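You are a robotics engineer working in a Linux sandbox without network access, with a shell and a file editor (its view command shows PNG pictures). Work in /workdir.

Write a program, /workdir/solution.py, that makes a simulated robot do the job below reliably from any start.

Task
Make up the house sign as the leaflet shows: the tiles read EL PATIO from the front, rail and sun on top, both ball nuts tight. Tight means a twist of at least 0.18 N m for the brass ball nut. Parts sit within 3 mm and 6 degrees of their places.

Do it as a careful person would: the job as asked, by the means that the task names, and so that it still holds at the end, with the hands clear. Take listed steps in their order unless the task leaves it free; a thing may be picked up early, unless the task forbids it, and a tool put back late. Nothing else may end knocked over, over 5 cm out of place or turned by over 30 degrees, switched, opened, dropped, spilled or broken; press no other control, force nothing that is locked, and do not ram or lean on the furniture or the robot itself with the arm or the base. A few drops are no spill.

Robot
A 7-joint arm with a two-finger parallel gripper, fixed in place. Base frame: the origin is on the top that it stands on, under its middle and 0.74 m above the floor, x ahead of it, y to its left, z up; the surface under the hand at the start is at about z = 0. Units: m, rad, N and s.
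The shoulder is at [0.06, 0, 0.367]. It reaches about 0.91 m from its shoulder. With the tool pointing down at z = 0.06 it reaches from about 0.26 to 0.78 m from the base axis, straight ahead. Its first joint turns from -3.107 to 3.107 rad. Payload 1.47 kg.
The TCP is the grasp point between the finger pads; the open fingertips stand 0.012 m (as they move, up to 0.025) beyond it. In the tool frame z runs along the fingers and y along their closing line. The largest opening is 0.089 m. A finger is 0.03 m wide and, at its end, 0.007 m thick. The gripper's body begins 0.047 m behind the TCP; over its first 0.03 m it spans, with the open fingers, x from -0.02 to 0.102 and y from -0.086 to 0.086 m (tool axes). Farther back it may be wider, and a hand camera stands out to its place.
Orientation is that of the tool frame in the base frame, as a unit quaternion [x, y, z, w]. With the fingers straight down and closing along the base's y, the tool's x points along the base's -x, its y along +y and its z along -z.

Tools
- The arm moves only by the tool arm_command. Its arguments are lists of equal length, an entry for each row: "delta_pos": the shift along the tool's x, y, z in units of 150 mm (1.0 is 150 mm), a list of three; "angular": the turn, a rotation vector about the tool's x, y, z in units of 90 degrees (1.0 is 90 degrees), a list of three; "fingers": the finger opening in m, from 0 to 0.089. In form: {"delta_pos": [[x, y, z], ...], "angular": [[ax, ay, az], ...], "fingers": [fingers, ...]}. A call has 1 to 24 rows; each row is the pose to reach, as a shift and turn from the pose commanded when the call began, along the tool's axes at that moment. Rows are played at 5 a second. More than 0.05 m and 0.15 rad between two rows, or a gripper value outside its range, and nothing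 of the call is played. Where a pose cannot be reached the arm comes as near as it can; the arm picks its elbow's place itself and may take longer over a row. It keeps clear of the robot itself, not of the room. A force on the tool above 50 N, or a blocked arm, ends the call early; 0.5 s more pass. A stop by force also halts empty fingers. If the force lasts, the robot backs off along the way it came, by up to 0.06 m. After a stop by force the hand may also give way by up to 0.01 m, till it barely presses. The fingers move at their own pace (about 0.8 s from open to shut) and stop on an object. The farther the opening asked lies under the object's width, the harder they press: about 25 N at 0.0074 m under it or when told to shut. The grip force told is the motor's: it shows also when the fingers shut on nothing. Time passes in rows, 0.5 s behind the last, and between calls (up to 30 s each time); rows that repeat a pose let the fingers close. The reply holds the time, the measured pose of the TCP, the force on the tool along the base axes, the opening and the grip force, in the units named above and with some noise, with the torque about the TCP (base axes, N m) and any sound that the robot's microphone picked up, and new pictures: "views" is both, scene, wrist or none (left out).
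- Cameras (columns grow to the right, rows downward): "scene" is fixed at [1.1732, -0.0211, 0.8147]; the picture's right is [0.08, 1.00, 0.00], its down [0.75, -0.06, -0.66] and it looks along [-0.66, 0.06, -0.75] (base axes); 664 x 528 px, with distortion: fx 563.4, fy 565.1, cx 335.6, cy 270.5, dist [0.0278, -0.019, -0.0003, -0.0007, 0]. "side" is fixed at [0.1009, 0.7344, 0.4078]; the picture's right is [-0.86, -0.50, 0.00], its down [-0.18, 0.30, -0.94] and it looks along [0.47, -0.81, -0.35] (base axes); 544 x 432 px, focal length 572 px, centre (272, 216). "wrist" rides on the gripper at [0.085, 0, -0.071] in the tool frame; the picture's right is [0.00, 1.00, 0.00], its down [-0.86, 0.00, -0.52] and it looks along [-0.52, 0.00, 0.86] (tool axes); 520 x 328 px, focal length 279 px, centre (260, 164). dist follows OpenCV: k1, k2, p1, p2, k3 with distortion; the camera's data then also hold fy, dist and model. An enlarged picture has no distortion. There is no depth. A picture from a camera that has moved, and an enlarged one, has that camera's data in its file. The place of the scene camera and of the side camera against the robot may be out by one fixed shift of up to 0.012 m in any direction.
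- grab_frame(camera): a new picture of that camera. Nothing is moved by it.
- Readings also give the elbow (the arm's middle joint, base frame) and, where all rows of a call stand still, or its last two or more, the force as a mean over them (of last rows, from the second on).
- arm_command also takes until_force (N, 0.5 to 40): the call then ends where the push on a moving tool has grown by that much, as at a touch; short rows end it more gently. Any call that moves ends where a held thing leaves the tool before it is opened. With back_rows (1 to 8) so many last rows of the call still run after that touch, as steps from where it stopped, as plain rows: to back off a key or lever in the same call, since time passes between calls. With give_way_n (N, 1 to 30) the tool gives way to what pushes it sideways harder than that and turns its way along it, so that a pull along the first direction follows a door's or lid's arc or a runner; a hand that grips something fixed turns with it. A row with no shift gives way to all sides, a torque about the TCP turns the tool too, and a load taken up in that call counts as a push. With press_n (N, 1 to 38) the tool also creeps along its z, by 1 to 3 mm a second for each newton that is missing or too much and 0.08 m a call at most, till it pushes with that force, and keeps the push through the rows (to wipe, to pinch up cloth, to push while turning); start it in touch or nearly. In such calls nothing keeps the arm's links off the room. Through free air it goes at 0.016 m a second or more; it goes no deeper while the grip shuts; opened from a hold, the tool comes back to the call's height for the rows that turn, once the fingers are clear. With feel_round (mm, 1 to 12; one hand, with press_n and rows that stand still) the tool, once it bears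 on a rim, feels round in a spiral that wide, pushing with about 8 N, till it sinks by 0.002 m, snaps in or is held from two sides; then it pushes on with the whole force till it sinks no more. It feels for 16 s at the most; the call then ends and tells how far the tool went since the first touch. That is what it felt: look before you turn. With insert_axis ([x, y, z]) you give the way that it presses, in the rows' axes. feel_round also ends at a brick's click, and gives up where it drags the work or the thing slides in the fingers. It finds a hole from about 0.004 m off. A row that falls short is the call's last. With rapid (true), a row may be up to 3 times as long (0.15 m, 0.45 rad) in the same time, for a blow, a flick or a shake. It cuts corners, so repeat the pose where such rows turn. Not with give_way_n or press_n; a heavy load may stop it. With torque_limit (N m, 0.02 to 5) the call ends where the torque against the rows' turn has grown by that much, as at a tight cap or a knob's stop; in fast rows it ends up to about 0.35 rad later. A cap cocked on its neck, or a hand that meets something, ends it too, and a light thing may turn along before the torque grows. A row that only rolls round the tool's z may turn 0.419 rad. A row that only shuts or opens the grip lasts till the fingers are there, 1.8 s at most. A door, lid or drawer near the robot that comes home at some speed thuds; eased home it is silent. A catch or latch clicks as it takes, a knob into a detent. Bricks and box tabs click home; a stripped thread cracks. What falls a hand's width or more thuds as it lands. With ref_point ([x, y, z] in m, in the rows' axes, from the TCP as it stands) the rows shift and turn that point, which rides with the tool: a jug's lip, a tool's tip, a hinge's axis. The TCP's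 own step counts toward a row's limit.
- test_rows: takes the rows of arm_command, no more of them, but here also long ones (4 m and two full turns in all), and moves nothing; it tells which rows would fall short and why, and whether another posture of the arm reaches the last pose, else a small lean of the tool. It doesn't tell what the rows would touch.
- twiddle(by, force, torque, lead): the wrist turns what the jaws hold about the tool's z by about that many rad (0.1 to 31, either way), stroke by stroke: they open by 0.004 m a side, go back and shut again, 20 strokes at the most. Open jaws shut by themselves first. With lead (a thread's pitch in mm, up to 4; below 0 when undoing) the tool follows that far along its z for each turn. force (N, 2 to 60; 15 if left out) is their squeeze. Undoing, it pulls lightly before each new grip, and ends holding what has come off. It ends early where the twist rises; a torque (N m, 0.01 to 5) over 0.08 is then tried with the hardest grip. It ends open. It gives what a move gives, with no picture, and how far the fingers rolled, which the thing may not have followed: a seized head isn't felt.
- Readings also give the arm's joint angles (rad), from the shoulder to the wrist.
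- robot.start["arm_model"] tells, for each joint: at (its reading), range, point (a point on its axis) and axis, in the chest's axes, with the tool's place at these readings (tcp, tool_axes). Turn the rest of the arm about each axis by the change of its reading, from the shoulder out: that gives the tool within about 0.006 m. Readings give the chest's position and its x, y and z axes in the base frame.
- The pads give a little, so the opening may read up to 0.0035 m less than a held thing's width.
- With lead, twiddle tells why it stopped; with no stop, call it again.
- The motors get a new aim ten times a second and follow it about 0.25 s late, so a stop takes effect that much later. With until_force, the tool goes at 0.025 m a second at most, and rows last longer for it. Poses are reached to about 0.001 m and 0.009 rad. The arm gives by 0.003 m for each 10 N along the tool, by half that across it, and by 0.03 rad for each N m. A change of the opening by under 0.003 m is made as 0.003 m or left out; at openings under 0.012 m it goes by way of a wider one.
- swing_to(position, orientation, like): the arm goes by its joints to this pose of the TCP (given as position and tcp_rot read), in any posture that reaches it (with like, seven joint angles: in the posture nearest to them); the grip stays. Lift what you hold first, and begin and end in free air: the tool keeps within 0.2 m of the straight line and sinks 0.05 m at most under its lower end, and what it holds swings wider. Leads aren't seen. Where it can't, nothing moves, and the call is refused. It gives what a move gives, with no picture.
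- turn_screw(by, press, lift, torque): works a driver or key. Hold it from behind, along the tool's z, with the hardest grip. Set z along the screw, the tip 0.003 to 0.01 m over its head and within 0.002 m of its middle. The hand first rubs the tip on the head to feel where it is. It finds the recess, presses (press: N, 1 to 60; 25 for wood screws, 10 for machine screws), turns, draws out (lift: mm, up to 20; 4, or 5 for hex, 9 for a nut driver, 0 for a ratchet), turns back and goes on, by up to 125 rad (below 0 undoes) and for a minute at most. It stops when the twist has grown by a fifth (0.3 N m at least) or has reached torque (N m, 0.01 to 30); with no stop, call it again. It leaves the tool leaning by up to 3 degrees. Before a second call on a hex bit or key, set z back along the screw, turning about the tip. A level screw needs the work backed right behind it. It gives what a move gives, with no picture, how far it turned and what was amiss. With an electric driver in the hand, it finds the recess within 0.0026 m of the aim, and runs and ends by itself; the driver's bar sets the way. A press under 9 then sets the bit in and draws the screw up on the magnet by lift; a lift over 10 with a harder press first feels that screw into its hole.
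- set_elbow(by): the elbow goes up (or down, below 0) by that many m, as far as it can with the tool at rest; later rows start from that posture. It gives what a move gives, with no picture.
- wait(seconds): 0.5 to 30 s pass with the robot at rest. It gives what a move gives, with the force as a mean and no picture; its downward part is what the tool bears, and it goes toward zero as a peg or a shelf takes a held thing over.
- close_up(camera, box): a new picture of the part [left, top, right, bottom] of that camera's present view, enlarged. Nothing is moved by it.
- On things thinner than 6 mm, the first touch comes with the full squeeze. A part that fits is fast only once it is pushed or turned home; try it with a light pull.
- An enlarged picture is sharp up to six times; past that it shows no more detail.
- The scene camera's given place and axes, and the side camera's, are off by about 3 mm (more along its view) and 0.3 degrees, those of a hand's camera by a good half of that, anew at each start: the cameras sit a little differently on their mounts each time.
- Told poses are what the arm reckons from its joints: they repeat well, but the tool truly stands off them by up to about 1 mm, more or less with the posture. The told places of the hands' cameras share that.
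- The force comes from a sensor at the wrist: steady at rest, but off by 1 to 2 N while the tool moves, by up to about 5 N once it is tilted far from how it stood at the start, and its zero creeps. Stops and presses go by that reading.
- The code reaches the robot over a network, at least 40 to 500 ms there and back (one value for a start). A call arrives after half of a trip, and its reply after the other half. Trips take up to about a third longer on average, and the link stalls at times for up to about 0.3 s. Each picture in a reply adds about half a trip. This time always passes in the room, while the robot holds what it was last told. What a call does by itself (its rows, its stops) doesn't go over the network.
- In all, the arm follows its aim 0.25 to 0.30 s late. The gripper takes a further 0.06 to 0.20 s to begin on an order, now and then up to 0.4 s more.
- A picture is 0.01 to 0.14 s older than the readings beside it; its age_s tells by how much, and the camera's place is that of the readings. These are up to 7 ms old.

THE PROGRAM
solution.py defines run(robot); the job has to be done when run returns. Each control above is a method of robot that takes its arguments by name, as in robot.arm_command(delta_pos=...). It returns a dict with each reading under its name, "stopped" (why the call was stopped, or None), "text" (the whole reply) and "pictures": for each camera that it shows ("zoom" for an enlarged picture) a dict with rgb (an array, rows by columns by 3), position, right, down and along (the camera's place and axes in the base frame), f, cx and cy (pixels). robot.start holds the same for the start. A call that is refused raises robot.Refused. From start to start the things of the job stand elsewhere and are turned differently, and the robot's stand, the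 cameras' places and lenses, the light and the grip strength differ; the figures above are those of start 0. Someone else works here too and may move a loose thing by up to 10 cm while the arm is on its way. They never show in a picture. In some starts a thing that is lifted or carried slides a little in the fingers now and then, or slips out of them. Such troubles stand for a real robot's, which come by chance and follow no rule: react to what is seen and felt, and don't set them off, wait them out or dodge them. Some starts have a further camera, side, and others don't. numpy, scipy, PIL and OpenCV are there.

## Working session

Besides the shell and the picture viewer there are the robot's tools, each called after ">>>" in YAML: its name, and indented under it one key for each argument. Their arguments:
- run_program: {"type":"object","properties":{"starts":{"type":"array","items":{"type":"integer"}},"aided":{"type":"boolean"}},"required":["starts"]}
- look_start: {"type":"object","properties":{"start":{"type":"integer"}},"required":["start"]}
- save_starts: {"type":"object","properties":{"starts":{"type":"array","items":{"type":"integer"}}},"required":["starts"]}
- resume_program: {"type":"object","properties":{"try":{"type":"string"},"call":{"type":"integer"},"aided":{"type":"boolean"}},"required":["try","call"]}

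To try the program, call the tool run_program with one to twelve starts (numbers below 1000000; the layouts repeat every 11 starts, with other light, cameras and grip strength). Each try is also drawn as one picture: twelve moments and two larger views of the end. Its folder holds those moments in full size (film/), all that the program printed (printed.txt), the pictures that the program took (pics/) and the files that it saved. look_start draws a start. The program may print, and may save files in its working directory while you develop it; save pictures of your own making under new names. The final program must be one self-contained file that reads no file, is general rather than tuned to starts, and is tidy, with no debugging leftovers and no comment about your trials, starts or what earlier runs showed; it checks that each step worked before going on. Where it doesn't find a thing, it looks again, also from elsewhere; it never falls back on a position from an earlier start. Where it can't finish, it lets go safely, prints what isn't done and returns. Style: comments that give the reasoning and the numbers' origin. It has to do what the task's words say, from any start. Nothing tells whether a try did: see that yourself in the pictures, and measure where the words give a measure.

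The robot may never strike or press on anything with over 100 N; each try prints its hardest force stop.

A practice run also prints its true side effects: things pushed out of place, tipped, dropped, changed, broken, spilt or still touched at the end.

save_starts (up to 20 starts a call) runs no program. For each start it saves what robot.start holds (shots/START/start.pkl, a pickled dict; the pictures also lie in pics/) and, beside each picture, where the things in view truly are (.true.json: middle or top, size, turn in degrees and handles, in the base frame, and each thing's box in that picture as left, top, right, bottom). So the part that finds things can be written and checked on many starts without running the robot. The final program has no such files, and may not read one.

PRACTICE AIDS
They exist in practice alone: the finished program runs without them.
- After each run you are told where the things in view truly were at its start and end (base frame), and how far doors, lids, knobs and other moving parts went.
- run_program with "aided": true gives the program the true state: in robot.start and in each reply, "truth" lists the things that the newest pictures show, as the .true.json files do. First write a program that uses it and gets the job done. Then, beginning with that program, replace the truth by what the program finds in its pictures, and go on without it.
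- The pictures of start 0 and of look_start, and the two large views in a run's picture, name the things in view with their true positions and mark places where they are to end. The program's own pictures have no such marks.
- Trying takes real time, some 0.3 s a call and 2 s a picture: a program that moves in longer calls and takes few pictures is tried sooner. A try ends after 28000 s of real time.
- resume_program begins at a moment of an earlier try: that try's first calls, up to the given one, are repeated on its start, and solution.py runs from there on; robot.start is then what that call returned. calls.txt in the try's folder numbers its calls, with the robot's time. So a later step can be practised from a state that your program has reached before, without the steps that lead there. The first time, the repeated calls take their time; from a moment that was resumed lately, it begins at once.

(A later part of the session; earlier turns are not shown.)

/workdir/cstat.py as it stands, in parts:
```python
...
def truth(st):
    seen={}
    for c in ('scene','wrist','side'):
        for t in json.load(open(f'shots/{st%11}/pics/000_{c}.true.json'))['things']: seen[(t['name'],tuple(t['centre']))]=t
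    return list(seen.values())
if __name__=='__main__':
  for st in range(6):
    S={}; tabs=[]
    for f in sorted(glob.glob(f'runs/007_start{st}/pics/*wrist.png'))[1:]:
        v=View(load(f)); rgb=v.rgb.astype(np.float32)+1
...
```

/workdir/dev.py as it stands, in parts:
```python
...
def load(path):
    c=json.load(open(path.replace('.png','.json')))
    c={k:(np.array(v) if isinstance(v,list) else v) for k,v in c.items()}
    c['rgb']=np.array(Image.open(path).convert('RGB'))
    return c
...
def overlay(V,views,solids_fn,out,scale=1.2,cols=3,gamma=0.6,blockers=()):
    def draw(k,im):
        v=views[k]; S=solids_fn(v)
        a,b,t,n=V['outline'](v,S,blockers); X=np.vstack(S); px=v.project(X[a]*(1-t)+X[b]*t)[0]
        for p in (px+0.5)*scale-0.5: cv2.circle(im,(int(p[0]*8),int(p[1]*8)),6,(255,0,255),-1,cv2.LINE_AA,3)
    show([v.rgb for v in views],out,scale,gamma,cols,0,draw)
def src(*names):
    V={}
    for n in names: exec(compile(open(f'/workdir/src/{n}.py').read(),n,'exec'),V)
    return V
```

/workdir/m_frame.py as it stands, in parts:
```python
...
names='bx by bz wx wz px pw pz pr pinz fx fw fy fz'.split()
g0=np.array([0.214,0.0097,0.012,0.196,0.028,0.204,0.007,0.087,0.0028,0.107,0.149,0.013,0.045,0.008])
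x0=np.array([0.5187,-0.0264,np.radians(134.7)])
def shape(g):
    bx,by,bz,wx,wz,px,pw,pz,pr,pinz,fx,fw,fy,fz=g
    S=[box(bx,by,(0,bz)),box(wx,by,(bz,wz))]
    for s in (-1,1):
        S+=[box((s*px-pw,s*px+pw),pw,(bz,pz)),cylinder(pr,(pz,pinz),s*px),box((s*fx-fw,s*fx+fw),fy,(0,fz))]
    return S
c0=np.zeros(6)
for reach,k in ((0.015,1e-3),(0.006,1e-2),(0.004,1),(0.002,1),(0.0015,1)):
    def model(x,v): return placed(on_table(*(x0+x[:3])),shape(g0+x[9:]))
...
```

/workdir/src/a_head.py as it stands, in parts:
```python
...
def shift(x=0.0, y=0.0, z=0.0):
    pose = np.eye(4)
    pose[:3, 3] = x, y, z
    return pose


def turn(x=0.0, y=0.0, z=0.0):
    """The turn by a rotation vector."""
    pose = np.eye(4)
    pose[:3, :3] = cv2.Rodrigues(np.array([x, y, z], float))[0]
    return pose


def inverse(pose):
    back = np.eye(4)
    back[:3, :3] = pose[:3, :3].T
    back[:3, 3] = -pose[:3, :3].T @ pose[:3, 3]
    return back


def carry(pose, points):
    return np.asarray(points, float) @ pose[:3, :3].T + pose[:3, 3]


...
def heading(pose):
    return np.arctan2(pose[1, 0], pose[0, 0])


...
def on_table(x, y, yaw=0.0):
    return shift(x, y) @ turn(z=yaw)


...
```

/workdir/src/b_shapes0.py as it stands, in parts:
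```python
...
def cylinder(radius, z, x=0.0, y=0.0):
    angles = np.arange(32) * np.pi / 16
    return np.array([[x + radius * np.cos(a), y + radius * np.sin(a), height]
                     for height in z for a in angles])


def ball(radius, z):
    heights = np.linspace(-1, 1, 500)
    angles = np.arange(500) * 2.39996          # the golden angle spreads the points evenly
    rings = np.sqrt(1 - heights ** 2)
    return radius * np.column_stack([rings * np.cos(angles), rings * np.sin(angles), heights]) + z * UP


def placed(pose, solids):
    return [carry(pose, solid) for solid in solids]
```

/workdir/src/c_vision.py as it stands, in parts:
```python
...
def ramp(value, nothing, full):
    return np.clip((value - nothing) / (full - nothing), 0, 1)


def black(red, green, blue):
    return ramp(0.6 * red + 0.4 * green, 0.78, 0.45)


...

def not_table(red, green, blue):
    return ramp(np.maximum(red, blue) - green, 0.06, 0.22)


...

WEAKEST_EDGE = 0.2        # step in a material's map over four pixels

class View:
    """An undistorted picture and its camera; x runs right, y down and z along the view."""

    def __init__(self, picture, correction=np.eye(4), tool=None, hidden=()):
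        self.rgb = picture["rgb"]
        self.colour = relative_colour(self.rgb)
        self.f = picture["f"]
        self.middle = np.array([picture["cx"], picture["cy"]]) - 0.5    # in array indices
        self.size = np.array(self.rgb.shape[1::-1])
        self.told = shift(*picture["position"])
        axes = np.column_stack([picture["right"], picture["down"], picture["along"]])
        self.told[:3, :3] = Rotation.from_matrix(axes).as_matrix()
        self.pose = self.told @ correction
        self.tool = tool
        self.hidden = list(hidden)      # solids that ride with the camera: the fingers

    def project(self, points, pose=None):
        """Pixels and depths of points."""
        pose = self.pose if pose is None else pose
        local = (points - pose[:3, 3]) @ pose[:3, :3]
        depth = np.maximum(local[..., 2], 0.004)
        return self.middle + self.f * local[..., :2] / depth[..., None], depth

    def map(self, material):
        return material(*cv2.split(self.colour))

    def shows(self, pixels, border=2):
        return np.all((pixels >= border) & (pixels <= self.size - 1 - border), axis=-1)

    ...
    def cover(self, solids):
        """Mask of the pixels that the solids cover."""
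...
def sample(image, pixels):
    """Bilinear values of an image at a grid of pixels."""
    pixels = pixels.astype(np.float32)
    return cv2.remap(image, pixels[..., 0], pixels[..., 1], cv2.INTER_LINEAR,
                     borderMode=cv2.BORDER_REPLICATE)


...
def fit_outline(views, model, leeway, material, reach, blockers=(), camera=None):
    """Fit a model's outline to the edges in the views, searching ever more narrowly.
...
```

```bash
cd /workdir; python3 - <<'EOF'
s=open('src/c_vision.py').read()
a=s.index('def black('); b=s.index('def not_table')
s=s[:a]+'''def sombre(red, green, blue):
    """Iron, wood, clay or brass against the table, even where the table lies in shadow."""
    return ramp(2.5 * green - 1.5 * np.maximum(red, blue), 0.95, 0.22)


def iron(red, green, blue):
    return ramp(green, 0.62, 0.42) * ramp((red + blue) / green, 2.1, 2.25) * ramp(red / blue, 1.5, 1.25)


'''+s[b:]
open('src/c_vision.py','w').write(s)
s=open('m_frame.py').read()
s=s.replace('black','sombre').replace("box(bx,by,(0,bz))","box(bx,by,(fz,bz))").replace("0.214,0.0097,0.012,0.196,0.028,0.204,0.007,0.087,0.0028,0.107","0.213,0.0097,0.016,0.195,0.031,0.204,0.007,0.086,0.0028,0.103").replace("0.5187,-0.0264,np.radians(134.7)","0.5169,-0.021,np.radians(135)").replace("(0.015,1e-3),(0.006,1e-2),","(0.005,0.1),")
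open('m_frame.py','w').write(s)
EOF
python3 m_frame.py | tail -2
```

```text
0.7062345896442409 [ 0.517  -0.0209  2.3565] [ 0.2551 -0.5648 -2.3901 -3.8148 -2.5065  2.8728] {'bx': 211.74, 'by': 9.49, 'bz': 35.42, 'wx': 195.25, 'wz': 35.28, 'px': 204.27, 'pw': 6.77, 'pz': 88.45, 'pr': 2.73, 'pinz': 104.88, 'fx': 149.84, 'fw': 13.68, 'fy': 44.74, 'fz': 12.2}
0.7050334389299543 [ 0.517  -0.0209  2.3565] [ 0.2541 -0.5814 -2.4363 -3.9001 -2.5032  2.8703] {'bx': 211.75, 'by': 9.49, 'bz': 35.43, 'wx': 195.25, 'wz': 35.28, 'px': 204.28, 'pw': 6.77, 'pz': 88.46, 'pr': 2.73, 'pinz': 104.9, 'fx': 149.84, 'fw': 13.68, 'fy': 44.75, 'fz': 12.2}
```

View /workdir/pics/m1.png

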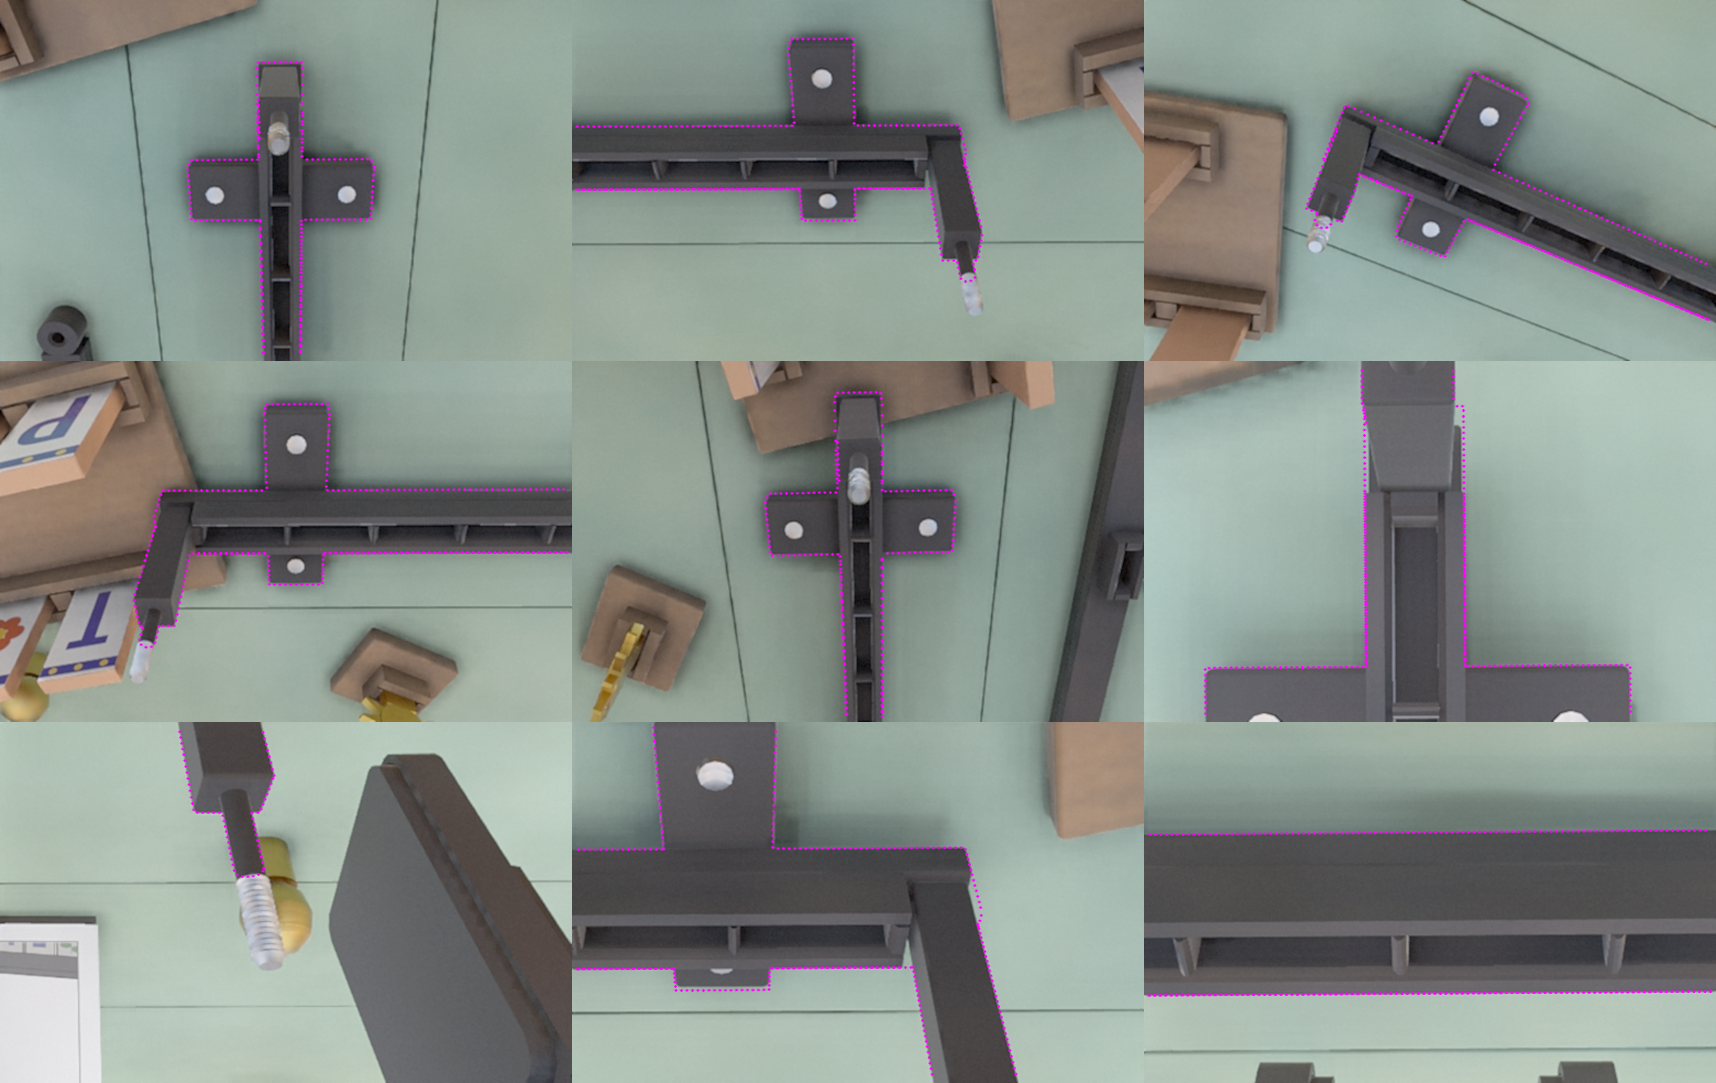

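```bash
cd /workdir; cat > m_all.py <<'EOF'
from dev import *
V=src('a_head','b_shapes0','c_vision'); globals().update(V)
P='runs/006_start0/pics/'; Q='runs/004_start0/pics/'
def mk(f,k):
    v=View(load(f)); v.kind=k; return v
views=[mk(P+f'{k}_zoom.png','frame') for k in ('050','052','055','059','062','064')]+[mk(Q+f'{k}_zoom.png','frame') for k in ('008','012','018','019','023')]
views+=[mk(P+f'{k}_zoom.png','rail') for k in ('020','023','027','030','032')]+[mk(P+'045_zoom.png','nut')]+[mk(P+f'{k}_zoom.png','crest') for k in ('037','039')]+[mk(P+f'{k}_zoom.png','stand') for k in ('013','016')]
G=dict(bx=.212,by=.0096,bz=.022,wx=.195,wz=.034,px=.204,pw=.007,pz=.086,pr=.0028,pinz=.103,fx=.15,fw=.0137,fy=.045,fz=.010,
 rx=.193,ry=.0096,rz=.020,ex=.204,er=.011,ez=.020,sx=.014,sy=.007,nr=.011,nz=.016,cz=.012,tz=.012,
 F0=.517,F1=-.0209,F2=2.3565,R0=.509,R1=.16,R2=134*DEG,N0=.575,N1=-.337,C0=.368,C1=-.041,C2=107*DEG,S0=.321,S1=.173,S2=147*DEG,c0=0,c1=0,c2=0,c3=0,c4=0,c5=0)
names=list(G); g0=np.array(list(G.values()),float)
def model(x,v):
    g=type('g',(),dict(zip(names,g0+x)))
    if v.kind=='frame':
        S=[box(g.bx,g.by,(g.fz,.022)),box(g.wx,g.by,(.022,g.wz))]
        for s in (-1,1): S+=[box((s*g.px-g.pw,s*g.px+g.pw),g.pw,(.022,g.pz)),cylinder(g.pr,(g.pz,g.pinz),s*g.px),box((s*g.fx-g.fw,s*g.fx+g.fw),g.fy,(0,g.fz))]
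        return placed(on_table(g.F0,g.F1,g.F2),S)
    if v.kind=='rail': return placed(on_table(g.R0,g.R1,g.R2),[box(g.rx,g.ry,(0,g.rz)),box(g.sx,g.sy,(g.rz,.032))]+[cylinder(g.er,(0,g.ez),s*g.ex) for s in (-1,1)])
    if v.kind=='nut': return placed(on_table(g.N0,g.N1),[ball(.014,.029),cylinder(g.nr,(0,g.nz))])
    if v.kind=='crest': return placed(on_table(g.C0,g.C1,g.C2),[box(.03,.025,(0,g.cz))])
    if v.kind=='stand': return placed(on_table(g.S0,g.S1,g.S2),[box(.078,.063,(0,g.tz))])
def cam(x,v): c=(g0+x)[-6:]; return v.told@shift(*c[:3])@turn(*c[3:])
for reach,k in ((0.004,.1),(0.003,1),(0.002,1),(0.0015,1)):
    x,ag=fit_outline(views,model,[(.003*k if n[0].islower() and not n[1].isdigit() else .01 if n in('F2','R2','C2','S2') else .003) for n in names],sombre,reach,camera=cam)
    g0=g0+x
print(ag,dict(zip(names,(g0*1000).round(2).tolist())))
overlay(V,views[12:],lambda v:model(x*0,v),'pics/m1.png',1.0)
EOF
python3 m_all.py
```

```text
0.7100743399128429 {'bx': 211.65, 'by': 9.49, 'bz': 22.0, 'wx': 195.03, 'wz': 35.92, 'px': 204.01, 'pw': 6.75, 'pz': 88.83, 'pr': 2.74, 'pinz': 105.18, 'fx': 149.78, 'fw': 13.48, 'fy': 44.5, 'fz': 12.93, 'rx': 193.88, 'ry': 10.98, 'rz': 17.48, 'ex': 204.12, 'er': 11.03, 'ez': 17.89, 'sx': 14.39, 'sy': 7.57, 'nr': 10.49, 'nz': 16.08, 'cz': 10.96, 'tz': 12.63, 'F0': 516.95, 'F1': -20.8, 'F2': 2356.4, 'R0': 509.75, 'R1': 160.96, 'R2': 2343.09, 'N0': 576.74, 'N1': -336.45, 'C0': 368.91, 'C1': -40.37, 'C2': 1869.25, 'S0': 322.29, 'S1': 173.83, 'S2': 2572.25, 'c0': 0.08, 'c1': 0.67, 'c2': -1.58, 'c3': -0.04, 'c4': -1.96, 'c5': 2.81}
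```

View /workdir/pics/m1.png

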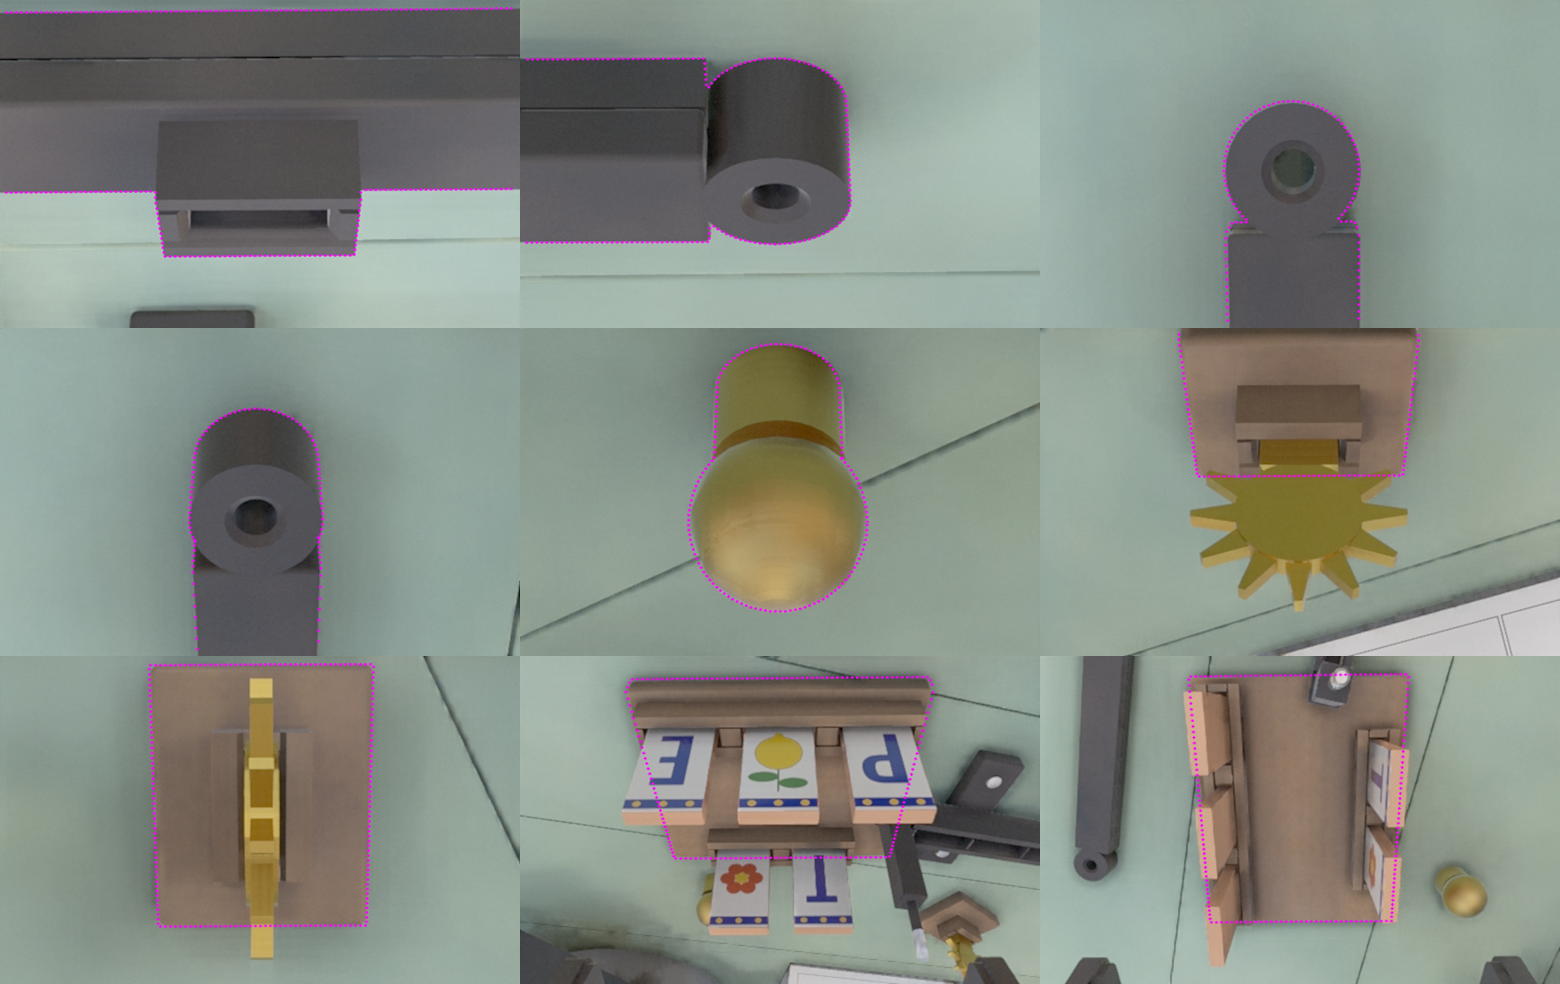

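```bash
cd /workdir; cat > m_orth.py <<'EOF'
from dev import *
V=src('a_head','b_shapes0','c_vision'); globals().update(V)
corr=shift(0.0001,0.0007,-0.0016)@turn(0,-0.002,0.0028)
P='runs/006_start0/pics/'; Q='runs/004_start0/pics/'
def orth(f,T,ur,vr,plane,res=0.0002,tick=0.005):
    v=View(load(f),corr); U=np.arange(*ur,res); W=np.arange(*vr,res)[::-1]
    uu,ww=np.meshgrid(U,W); pts=np.stack([uu,ww,uu*0+plane[1]] if plane[0]=='z' else [uu,uu*0+plane[1],ww],-1)
    im=sample(v.rgb,v.project(carry(T,pts))[0]); im=(255*(im/255.)**0.5).astype(np.uint8)
    for u in np.arange(np.ceil(ur[0]/tick)*tick,ur[1],tick):
        x=int((u-ur[0])/res); cv2.line(im,(x,0),(x,6),(255,0,0),1)
        if round(u/tick)%2==0: cv2.putText(im,str(round(u*1000)),(x-8,18),0,0.35,(255,0,0),1)
    for w in np.arange(np.ceil(vr[0]/tick)*tick,vr[1],tick):
        y=int((vr[1]-w)/res); cv2.line(im,(0,y),(6,y),(255,0,0),1); cv2.putText(im,str(round(w*1000)),(8,y+4),0,0.35,(255,0,0),1)
    return im
def paste(rows,out):
    H=sum(max(i.shape[0] for i in r) for r in rows); W=max(sum(i.shape[1] for i in r) for r in rows); M=np.zeros((H,W,3),np.uint8); y=0
    for r in rows:
        x=0
        for i in r: M[y:y+i.shape[0],x:x+i.shape[1]]=i; x+=i.shape[1]
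        y+=max(i.shape[0] for i in r)
    Image.fromarray(M).save(out)
if __name__=='__main__':
  F=on_table(.51695,-.0208,2.3564); S=on_table(.3223,.1738,2.572); C=on_table(.3689,-.0404,1.869); R=on_table(.50975,.161,2.3431)
  paste([[orth(Q+'012_zoom.png',F,(-.215,-.145),(-.012,.012),('z',.035),.0001),orth(Q+'008_zoom.png',F,(-.025,.025),(-.012,.012),('z',.035),.0001),orth(P+'020_zoom.png',R,(-.018,.018),(-.012,.012),('z',.032),.0001)],
  [orth(P+'016_zoom.png',S,(-.085,.085),(-.07,.07),('z',.026),.0003),orth(P+'013_zoom.png',S,(-.085,.085),(0,.095),('y',-.049),.0003),orth(P+'037_zoom.png',C,(-.032,.032),(0.01,.08),('y',-.003),.00015)],
  [orth(Q+'018_zoom.png',F,(-.22,-.19),(.08,.13),('y',0),.00015),orth(P+'032_zoom.png',R,(-.22,-.19),(-.015,.015),('z',.018),.0001),orth(P+'039_zoom.png',C,(-.032,.032),(-.025,.025),('z',.048),.00015),orth(P+'013_zoom.png',S,(-.05,.05),(0.02,.095),('y',.041),.00025)]],'pics/m1.png')
EOF
python3 m_orth.py
```

```text
(no output)
```

View /workdir/pics/m1.png

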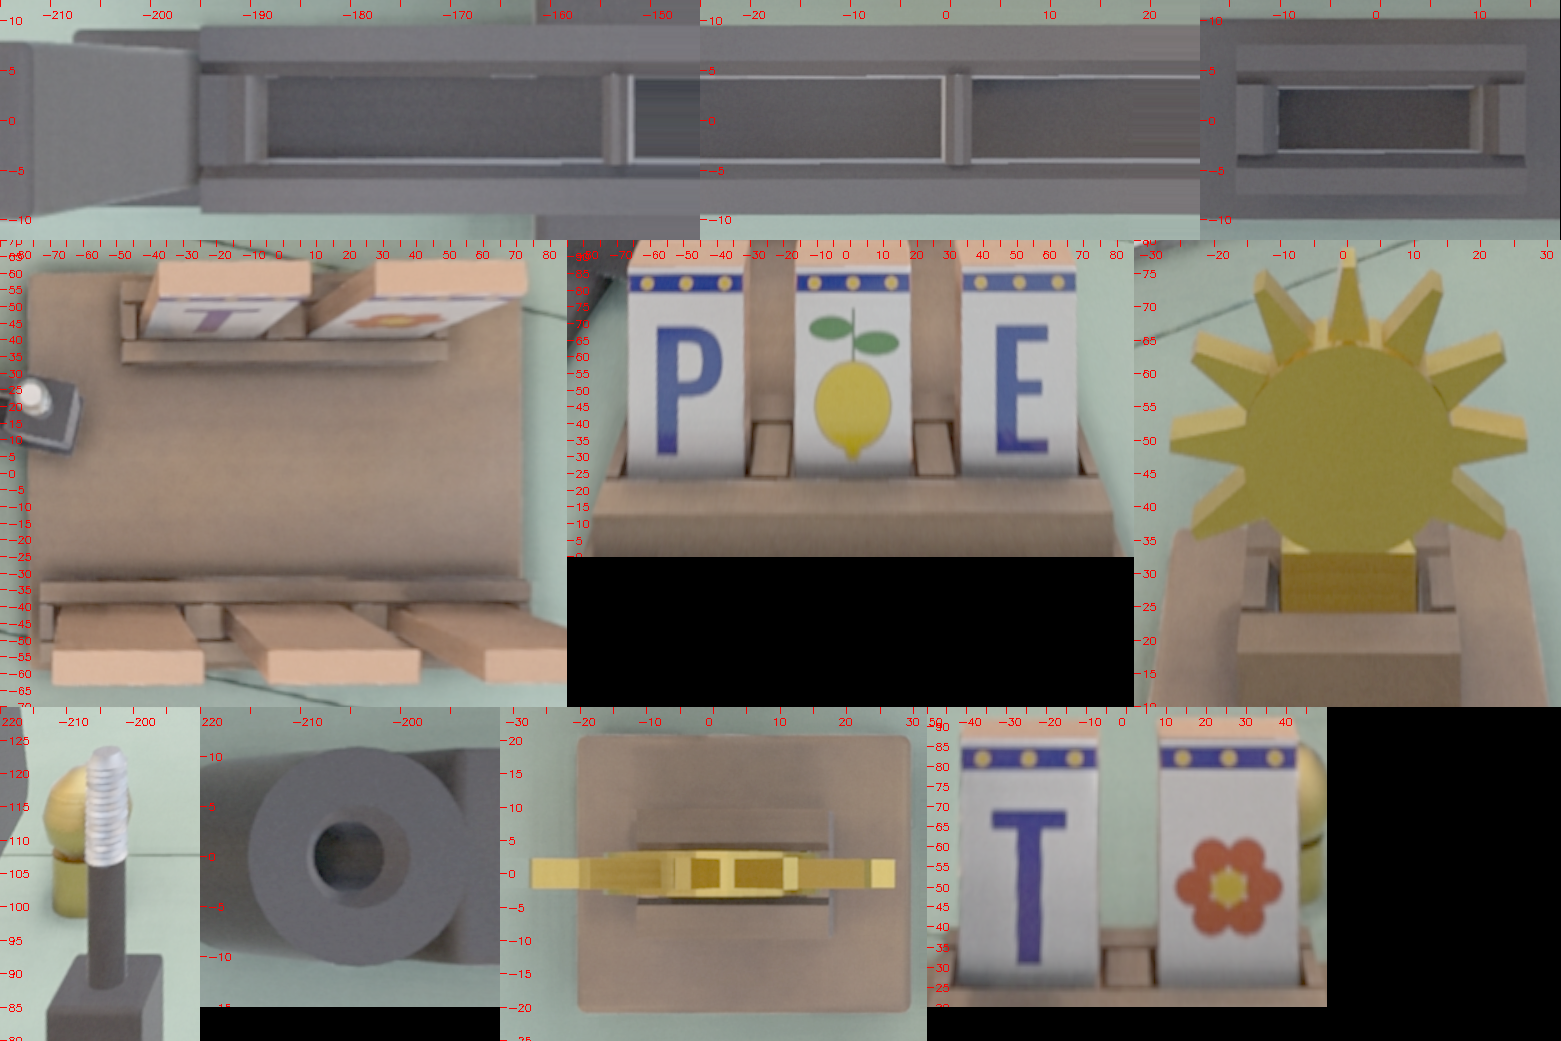

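```bash
cd /workdir; cat > src/b_shapes.py <<'EOF'
# --------------------------------------------------------------------------------------
# Shapes. A solid is the convex hull of its vertices; a shape is a list of solids about the
# middle of the thing's underside, x along the lettering and y toward the back.
# The sizes were measured on enlarged pictures of the parts.
# --------------------------------------------------------------------------------------

def box(x, y, z):
    """Corners of a box; each argument is a range, or half a width about zero."""
    ranges = [(-side, side) if np.isscalar(side) else sorted(side) for side in (x, y, z)]
    return np.array(np.meshgrid(*ranges, indexing="ij"), float).reshape(3, -1).T


def about(middle, half):
    return middle - half, middle + half


def cylinder(radius, z, x=0.0):
    angles = np.arange(32) * np.pi / 16
    return np.array([[x + radius * np.cos(a), radius * np.sin(a), height]
                     for height in z for a in angles])


def ball(radius, z):
    heights = np.linspace(-1, 1, 500)
    angles = np.arange(500) * 2.39996          # the golden angle spreads the points evenly
    rings = np.sqrt(1 - heights ** 2)
    return radius * np.column_stack([rings * np.cos(angles), rings * np.sin(angles), heights]) + z * UP


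def placed(pose, solids):
    return [carry(pose, solid) for solid in solids]


TILE_WIDTH, TILE_THICKNESS, TILE_HEIGHT = 0.035, 0.008, 0.075
TILE = [box(TILE_WIDTH / 2, TILE_THICKNESS / 2, (0, TILE_HEIGHT))]

POSTS = (-0.204, 0.204)
POST_TOP, STUD_TOP = 0.089, 0.122
POCKET_DEPTH = 0.014       # of the frame's pockets, the stands' slots and the sun's socket alike
POCKETS = [shift((place - 4.5) * 0.0382, 0, 0.022) for place in range(10)]
FRAME = [box(0.2118, 0.0096, (0.012, 0.022)), box(0.195, 0.0096, (0.022, 0.036))]
FRAME += [box(about(x, 0.0137), 0.0447, (0, 0.012)) for x in (-0.150, 0.150)]
FRAME += [box(about(x, 0.0068), 0.0068, (0.022, POST_TOP)) for x in POSTS]
FRAME += [cylinder(0.0028, (POST_TOP, 0.105), x) for x in POSTS]
THREADS = [cylinder(0.003, (0.105, STUD_TOP), x) for x in POSTS]

SLOTS = [shift(x, -0.045, 0.012) for x in (-0.05, 0, 0.05)]
SLOTS += [shift(x, 0.045, 0.012) for x in (-0.025, 0.025)]
TILE_STAND = [box(0.078, 0.063, (0, 0.012)), box(0.074, about(-0.045, 0.0096), (0.012, 0.026)),
              box(0.049, about(0.045, 0.0096), (0.012, 0.026))]

RAIL_WIDTH, RAIL_HEIGHT = 0.022, 0.018
SOCKET = shift(z=RAIL_HEIGHT)
RAIL = [box(0.194, RAIL_WIDTH / 2, (0, RAIL_HEIGHT)), box(0.0145, 0.0076, (RAIL_HEIGHT, 0.032))]
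RAIL += [cylinder(RAIL_WIDTH / 2, (0, RAIL_HEIGHT), x) for x in POSTS]

BALL_RADIUS, BALL_MIDDLE = 0.014, 0.029
NUT = [ball(BALL_RADIUS, BALL_MIDDLE), cylinder(0.0108, (0, 0.016))]

SUN_THICKNESS, SUN_MIDDLE = 0.006, 0.036
SUN_SLOT = shift(z=0.012)
SUN_STAND = [box(0.030, 0.025, (0, 0.012)), box(0.0166, 0.0096, (0.012, 0.026))]
SUN_RAY = np.vstack([box(0.0035, 0.0022, (0.014, 0.014)), box(0.001, 0.0022, (0.027, 0.027))])
SUN = [box(0.010, SUN_THICKNESS / 2, (0, 0.024)),
       carry(shift(z=SUN_MIDDLE) @ turn(x=np.pi / 2), cylinder(0.015, about(0, SUN_THICKNESS / 2)))]
SUN += [carry(shift(z=SUN_MIDDLE) @ turn(y=step * 30 * DEG), SUN_RAY) for step in range(-4, 5)]

# The leaflet is a board that leans back on a prop; for clearance it is taken as stairs.
LEAFLET_FOOT, LEAFLET_TOP, LEAFLET_HEIGHT = -0.0965, 0.038, 0.265
LEAFLET_BOARD = [np.vstack([box(0.21, about(LEAFLET_FOOT, 0.001), (0, 0)),
                            box(0.21, about(LEAFLET_TOP, 0.001), (LEAFLET_HEIGHT, LEAFLET_HEIGHT))])]
LEAFLET = [box(0.215, (LEAFLET_FOOT + (LEAFLET_TOP - LEAFLET_FOOT) * step / 12, 0.1),
               (0, LEAFLET_HEIGHT * (step + 1) / 12)) for step in range(12)]

# The robot's own plinth, its foot, its column and the mast beside it, in the base frame.
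PLINTH = [box((-0.16, 0.148), (-0.13, 0.21), (0.068, 0.10)), box(0.11, 0.11, (0, 0.07)),
          box(about(0.06, 0.062), 0.062, (0.10, 0.42)), box((-0.10, 0.02), (0.10, 0.20), (0.10, 0.9))]

FULLY_OPEN = 0.089


def finger_tip(opening):
    """How far the tips stand beyond the TCP: they swing on 55 mm links, from 12 to 25 mm."""
    return np.sqrt(0.055 ** 2 - (opening / 2 - 0.009) ** 2) - 0.030


def finger_shape(opening):
    """Pads, their backings, knuckles and links, in the tool frame."""
    half, tip = opening / 2, finger_tip(opening)
    parts = [box(0.015, (half, half + 0.0068), (tip - 0.040, tip)),
             box(0.0078, (half + 0.0068, half + 0.0132), (tip - 0.040, tip - 0.007)),
             box(0.014, (half + 0.003, half + 0.022), (tip - 0.055, tip - 0.036)),
             box(0.014, (0.008, min(half + 0.05, 0.086)), (-0.075, tip - 0.054))]
    return parts + [part * [1, -1, 1] for part in parts]


# The gripper's body in three widths, the box on its back, the camera and its bracket.
HAND = [box(0.026, 0.053, (-0.085, -0.047)), box(0.034, 0.053, (-0.125, -0.085)),
        box(0.041, 0.058, (-0.19, -0.125)), box((-0.06, -0.03), 0.018, (-0.125, -0.075)),
        box((0.068, 0.108), 0.017, (-0.10, -0.056)), box((0.035, 0.08), 0.008, (-0.13, -0.085))]
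CAMERA_ON_TOOL = np.array([[0, -0.8551, -0.5185, 0.085], [1, 0, 0, 0],
                           [0, -0.5185, 0.8551, -0.071], [0, 0, 0, 1]])
CAMERA_FOCAL, CAMERA_HALF_SIZE = 279.2, np.array([260.0, 164.0])


def spheres(shape, largest=0.012):
    """Rows of x, y, z and radius for spheres that fill the boxes round a shape's solids."""
    rows = []
    for solid in shape:
        low, high = solid.min(axis=0), solid.max(axis=0)
        radius = min(largest, (high - low).min() / 2)
        counts = np.ceil((high - low - 2 * radius) / (1.3 * radius) - 1e-6).astype(int) + 1
        lines = map(np.linspace, low + radius, high - radius, counts)
        rows.append(np.array(np.meshgrid(*lines, radius)).reshape(4, -1).T)
    return np.vstack(rows)


class Thing:
    """Something on the table. A tile or the sun in its holder follows that holder's pose."""

    def __init__(self, name, shape, pose, holder=None):
        self.name, self.shape = name, shape
        self.seat(holder, pose)
        low, high = (np.array([end(solid, axis=0) for solid in shape]) for end in (np.min, np.max))
        self.middles, self.halves = (low + high) / 2, (high - low) / 2

    def seat(self, holder, place):
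        self.holder, self.place = holder, place

    @property
    def pose(self):
        return self.holder.pose @ self.place if self.holder else self.place

    @property
    def position(self):
        return self.pose[:3, 3]

    @property
    def solids(self):
        return placed(self.pose, self.shape)

    def distances(self, points):
        """From each point to the nearest of the boxes round the solids; negative inside."""
        local = np.abs(carry(inverse(self.pose), points)[:, None] - self.middles) - self.halves
        return (np.linalg.norm(np.maximum(local, 0), axis=2) + np.minimum(local.max(axis=2), 0)).min(axis=1)


def solids_of(things):
    return [solid for thing in things for solid in thing.solids]


def clearance(balls, things):
    """The least gap between spheres and the things or the table."""
    gaps = [balls[:, 2]] + [thing.distances(balls[:, :3]) for thing in things]
    return (np.min(gaps, axis=0) - balls[:, 3]).min()


def moved_spheres(pose, balls):
    return np.column_stack([carry(pose, balls[:, :3]), balls[:, 3]])


EOF
cat > src/c_search.py <<'EOF'
# --------------------------------------------------------------------------------------
# Coarse search: a thing's plan is slid and turned over level slices of the pictures
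# --------------------------------------------------------------------------------------

CELL = 0.003


def flanks(x, y):
    """A rectangle (ranges or half widths, as for box) and its mirror images in x and y."""
    return [box(x, y, 0) * [sx, sy, 1] for sx in (-1, 1) for sy in (-1, 1)]


def surround(x, y, near=0.010, far=0.022):
    return flanks((x + near, x + far), y + far) + flanks(x + far, (y + near, y + far))


def tile_tops(sign):
    return [carry(slot, box(0.015, 0.004, 0)) * [1, sign, 1] for slot in SLOTS]


# A plan is a list of layers: material, height, weight, and where that material should be
# (or, with a negative weight, should not be). A perfect match scores about 1.
FRAME_PLAN = [(iron, 0.025, 0.5, flanks(0.205, 0.008)),
              (iron, 0.010, 0.5, flanks(about(0.15, 0.012), (0.02, 0.042))),
              (iron, 0.010, -0.7, flanks(0.12, (0.03, 0.05)))]
RAIL_PLAN = [(iron, 0.012, 1.0, flanks(0.213, 0.009)), (iron, 0.012, -0.7, flanks(0.2, (0.022, 0.035))),
             (iron, 0.012, -0.2, flanks((0.22, 0.245), 0.009))]
EMPTY_STAND_PLAN = [(wood, 0.010, 1.0, flanks(0.076, 0.060)), (wood, 0.010, -1.0, surround(0.078, 0.063))]
TILE_STAND_PLAN = EMPTY_STAND_PLAN + [(clay, 0.087, 0.4, tile_tops(1)), (clay, 0.087, -0.4, tile_tops(-1))]
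SUN_PLAN = [(wood, 0.010, 0.6, flanks(0.028, 0.023)), (wood, 0.010, -0.6, surround(0.030, 0.025)),
            (brass, 0.048, 0.6, flanks(0.022, 0.003)), (brass, 0.048, -0.4, flanks(0.02, (0.010, 0.018)))]
NUT_PLAN = [(brass, BALL_MIDDLE, 1.0, flanks(0.008, 0.008)),
            (brass, BALL_MIDDLE, -1.0, surround(0.012, 0.012)),
            (wood, BALL_MIDDLE, -0.5, surround(0.012, 0.012))]
LEAFLET_PLAN = [(paper, 0.0, 0.4, [box(0.2, (LEAFLET_FOOT + 0.003, LEAFLET_FOOT + 0.03), 0)]),
                (paper, 0.0, -0.4, [box(0.2, (LEAFLET_FOOT - 0.03, LEAFLET_FOOT - 0.003), 0)]),
                (paper, LEAFLET_HEIGHT / 2, 0.6, [box(0.205, (-0.06, 0.0), 0)]),
                (paper, LEAFLET_HEIGHT / 2, -0.6, flanks((0.215, 0.24), 0.04))]


def search(views, plan, region, yaws, known=(), count=1):
    """The best places for a plan in a region (x and y ranges), as scores and poses.

    What the known solids or the fingers cover in a picture is left out of it.
    """
    half = int(max(np.linalg.norm(patch[:, :2], axis=1).max()
                   for layer in plan for patch in layer[3]) / CELL) + 2
    xs, ys = (np.arange(low - half * CELL, high + half * CELL, CELL) for low, high in region)
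    grid = np.stack(np.meshgrid(xs, ys, 0.0), axis=-1)[:, :, 0]
    open_parts = [1 - cv2.dilate(view.cover(list(known) + view.hidden), np.ones((3, 3))) for view in views]
    slices = {}
    for material, height, _, _ in plan:
        if (material, height) not in slices:
            total, seen = 0.0, 0.0
            for view, open_part in zip(views, open_parts):
                pixels = view.project(grid + height * UP)[0]
                usable = sample(open_part, pixels) * view.shows(pixels)
                total, seen = total + usable * sample(view.map(material), pixels), seen + usable
            slices[material, height] = (total / np.maximum(seen, 1)).astype(np.float32)

    best = np.full((len(ys) - 2 * half, len(xs) - 2 * half), -np.inf)
    best_yaw = np.zeros(best.shape)
    for yaw in yaws:
        kernels = dict.fromkeys(slices, 0.0)
        for material, height, weight, patches in plan:
            mask = np.zeros((2 * half + 1, 2 * half + 1), np.uint8)
            for patch in placed(turn(z=yaw), patches):
                corners = cv2.convexHull(np.round((patch[:, :2] / CELL + half) * 16).astype(np.int32))
                cv2.fillConvexPoly(mask, corners, 1, shift=4)
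            kernels[material, height] += weight * mask / mask.sum()
        score = sum(cv2.matchTemplate(slices[key], kernel.astype(np.float32), cv2.TM_CCORR)
                    for key, kernel in kernels.items())
        best_yaw[score > best] = yaw
        best = np.maximum(best, score)

    found = []
    for _ in range(count):
        row, column = np.unravel_index(np.argmax(best), best.shape)
        found.append((best[row, column], on_table(xs[column + half], ys[row + half], best_yaw[row, column])))
        cv2.circle(best, (int(column), int(row)), half, -1, thickness=-1)
    return found


def fit_on_table(views, shape, pose, material, reach, blockers=(), turning=0.1):
    """Refine where a thing stands; returns its pose and the outline's agreement."""
    def moved(values):
        return pose @ on_table(*values)

    values, agreement = fit_outline(views, lambda values, _: placed(moved(values), shape),
                                    [reach, reach, turning], material, reach, blockers)
    return moved(values), agreement


EOF
python3 - <<'EOF'
s=open('/workdir/src/c_vision.py').read()
s=s.replace('''WEAKEST_EDGE =''','''def paper(red, green, blue):
    return ramp(np.minimum(red, blue) / green, 1.02, 1.07) * ramp(green, 0.6, 0.8)


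WEAKEST_EDGE =''')
s=s.replace("correction=np.eye(4), tool=None, hidden=()","correction=np.eye(4), tool=None, opening=None")
s=s.replace('''        self.hidden = list(hidden)      # solids that ride with the camera: the fingers
''','''        self.hidden = [] if tool is None else placed(tool, finger_shape(opening))
''')
open('/workdir/src/c_vision.py','w').write(s)
EOF
cat > t_search.py <<'EOF'
from dev import *
import glob,time,sys
V=src('a_head','b_shapes','c_vision','c_search'); globals().update(V)
from cstat import truth
globals().update(V)
def wv(f,opening=0.089):
    c=load(f); v=View(c); return View(c,np.eye(4),v.told@inverse(CAMERA_ON_TOOL),opening)
def rep(n,sc,p,ag,st,key):
    T=min([t for t in truth(st) if key in t['name']] or [dict(centre=[0,0,0],yaw=0)],key=lambda t:np.hypot(*(np.array(t['centre'][:2])-p[:2,3])))
    return f"{n} s{sc:.2f} a{ag:.2f} d{((p[:2,3]-T['centre'][:2])*1000).round(0)} {heading(p)/DEG:.0f}/{T['yaw']}"
if __name__=='__main__':
 for st in range(6):
    t0=time.time()
    views=[wv(f) for f in sorted(glob.glob(f'runs/007_start{st}/pics/*wrist.png'))[1:]]
    REG=((0.1,0.95),(-0.65,0.55)); half=np.arange(0,180,2.5)*DEG; full=np.arange(0,360,5)*DEG
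    known=list(PLINTH[:1]); out=[]
    (sc,p),=search(views,LEAFLET_PLAN,REG,full,known); p,ag=fit_on_table(views,LEAFLET_BOARD,p,paper,0.025,known); out.append(rep('leaf',sc,p,ag,st,'leaflet')); known+=placed(p,LEAFLET_BOARD)
    (sc,p),=search(views,FRAME_PLAN,REG,half,known); p,ag=fit_on_table(views,FRAME,p,sombre,0.012,known); out.append(f'frame s{sc:.2f} a{ag:.2f} {p[:2,3]} {heading(p)/DEG:.1f}'); known+=placed(p,FRAME)
    (sc,p),=search(views,RAIL_PLAN,REG,half,known); p,ag=fit_on_table(views,RAIL,p,sombre,0.012,known); out.append(rep('rail',sc,p,ag,st,'rail')); known+=placed(p,RAIL)
    for sc,p in search(views,TILE_STAND_PLAN,REG,full,known,3):
        tl=[carry(p@s,TILE[0]) for s in SLOTS]
        p,ag=fit_on_table(views,TILE_STAND,p,sombre,0.012,known+tl); out.append(rep('stand',sc,p@SLOTS[1],ag,st,'tile')); 
        if sc>0.6: known+=placed(p,TILE_STAND)+[carry(p@s,TILE[0]) for s in SLOTS]
    for sc,p in search(views,SUN_PLAN,REG,full[:36],known,2):
        p,ag=fit_on_table(views,SUN_STAND,p,sombre,0.008,known+placed(p@SUN_SLOT,SUN),0.3); out.append(rep('sun',sc,p,ag,st,'sun'))
        if sc>0.5: known+=placed(p,SUN_STAND)+placed(p@SUN_SLOT,SUN)
    for sc,p in search(views,NUT_PLAN,REG,[0],known,3):
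        p,ag=fit_on_table(views,NUT,p,brass,0.008,known); out.append(rep('nut',sc,p,ag,st,'nut'))
    print(st,round(time.time()-t0),' | '.join(out))
 vs=[views[0],wv('runs/004_start0/pics/022_wrist.png',0.0196),wv('runs/004_start0/pics/027_wrist.png',0.0)]
 H=[v.hidden for v in vs]
 for v,h in zip(vs,H): v.h=h; v.hidden=[]
 overlay(V,vs,lambda v:v.h,'pics/m1.png',1.0)
EOF
python3 t_search.py
```

```text
0 3 leaf s0.83 a0.44 d[ 305. -278.] 134/0 | frame s0.88 a0.64 [ 0.5174 -0.0212] 135.1 | rail s0.96 a0.63 d[1. 1.] 134/134.0 | stand s1.03 a0.61 d[-0.  1.] 150/150.0 | stand s1.00 a0.75 d[2. 0.] 147/147.0 | stand s0.64 a0.58 d[  65. -241.] -135/150.0 | sun s0.92 a0.77 d[2. 0.] 107/107.0 | sun s0.47 a0.00 d[-256. -480.] 140/107.0 | nut s0.92 a0.49 d[-1. -2.] -1/166.0 | nut s0.91 a0.49 d[ 4. -2.] -1/173.0 | nut s0.07 a0.00 d[ 347. -208.] 0/173.0
1 3 leaf s0.73 a0.65 d[ 1. -2.] 126/126.0 | frame s0.89 a0.68 [0.4827 0.0133] 134.9 | rail s0.95 a0.85 d[ 2. -2.] 139/139.0 | stand s1.00 a0.75 d[3. 0.] 167/167.0 | stand s0.99 a0.66 d[ 1. -2.] 132/132.0 | stand s0.67 a0.64 d[-479. -274.] 127/132.0 | sun s0.90 a0.81 d[ 3. -1.] 121/121.0 | sun s0.40 a0.00 d[-191. -589.] 40/121.0 | nut s0.95 a0.49 d[ 3. -4.] -1/147.0 | nut s0.94 a0.58 d[-1. -1.] -0/130.0 | nut s0.39 a0.00 d[-237. -308.] 0/147.0
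2 3 leaf s0.80 a0.29 d[ 27. -26.] 137/137.0 | frame s0.91 a0.59 [ 0.5507 -0.0565] 135.0 | rail s0.96 a0.88 d[-0. -1.] 140/140.0 | stand s1.04 a0.81 d[1. 0.] 127/126.0 | stand s0.94 a0.59 d[-1. -0.] 152/152.0 | stand s0.59 a0.00 d[-409. -344.] 130/152.0 | sun s0.87 a0.86 d[ 1. -0.] 152/152.0 | sun s0.49 a0.00 d[ 533. -393.] 50/152.0 | nut s0.93 a0.60 d[1. 1.] -0/172.0 | nut s0.93 a0.81 d[2. 2.] 0/138.0 | nut s0.15 a0.00 d[ 385. -163.] 0/172.0
3 3 leaf s0.74 a0.43 d[ 343. -237.] 133/0 | frame s0.91 a0.63 [ 0.5165 -0.0196] 135.1 | rail s0.97 a0.95 d[0. 1.] 130/130.0 | stand s0.98 a0.69 d[0. 1.] 142/142.0 | stand s0.94 a0.53 d[1. 1.] 144/143.0 | stand s0.61 a0.24 d[-370. -409.] 42/143.0 | sun s0.95 a0.63 d[1. 1.] 108/108.0 | sun s0.39 a0.00 d[ -10. -642.] 50/108.0 | nut s0.95 a0.51 d[3. 0.] 0/40.0 | nut s0.93 a0.45 d[1. 1.] -2/109.0 | nut s0.10 a0.00 d[ 265. -260.] 0/40.0
4 3 leaf s0.87 a0.61 d[ 278. -271.] 130/0 | frame s0.88 a0.60 [ 0.4831 -0.0559] 134.8 | rail s0.95 a0.93 d[2. 0.] 133/133.0 | stand s1.05 a0.70 d[ 2. -1.] 100/100.0 | stand s0.93 a0.68 d[3. 1.] 126/126.0 | stand s0.79 a0.00 d[-413. -319.] 45/100.0 | sun s0.92 a0.66 d[3. 1.] 129/128.0 | sun s0.41 a0.00 d[ -15. -587.] 50/128.0 | nut s0.95 a0.54 d[-1.  1.] 0/141.0 | nut s0.91 a0.43 d[3. 3.] -0/47.0 | nut s0.13 a0.00 d[-197. -318.] 0/47.0
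5 4 leaf s0.73 a0.49 d[1. 3.] 130/129.0 | frame s0.91 a0.56 [ 0.5159 -0.0884] 135.0 | rail s0.94 a0.83 d[-0.  3.] 131/-49.0 | stand s1.04 a0.70 d[-0.  4.] 103/102.0 | stand s0.97 a0.71 d[-1.  3.] 148/148.0 | stand s0.80 a0.30 d[-424. -327.] 129/102.0 | sun s0.89 a0.73 d[1. 3.] 142/143.0 | sun s0.50 a0.52 d[ 544. -358.] 45/143.0 | nut s0.91 a0.47 d[-0.  5.] 0/132.0 | nut s0.89 a0.60 d[1. 4.] 1/133.0 | nut s0.10 a0.00 d[ 318. -190.] 0/133.0
```

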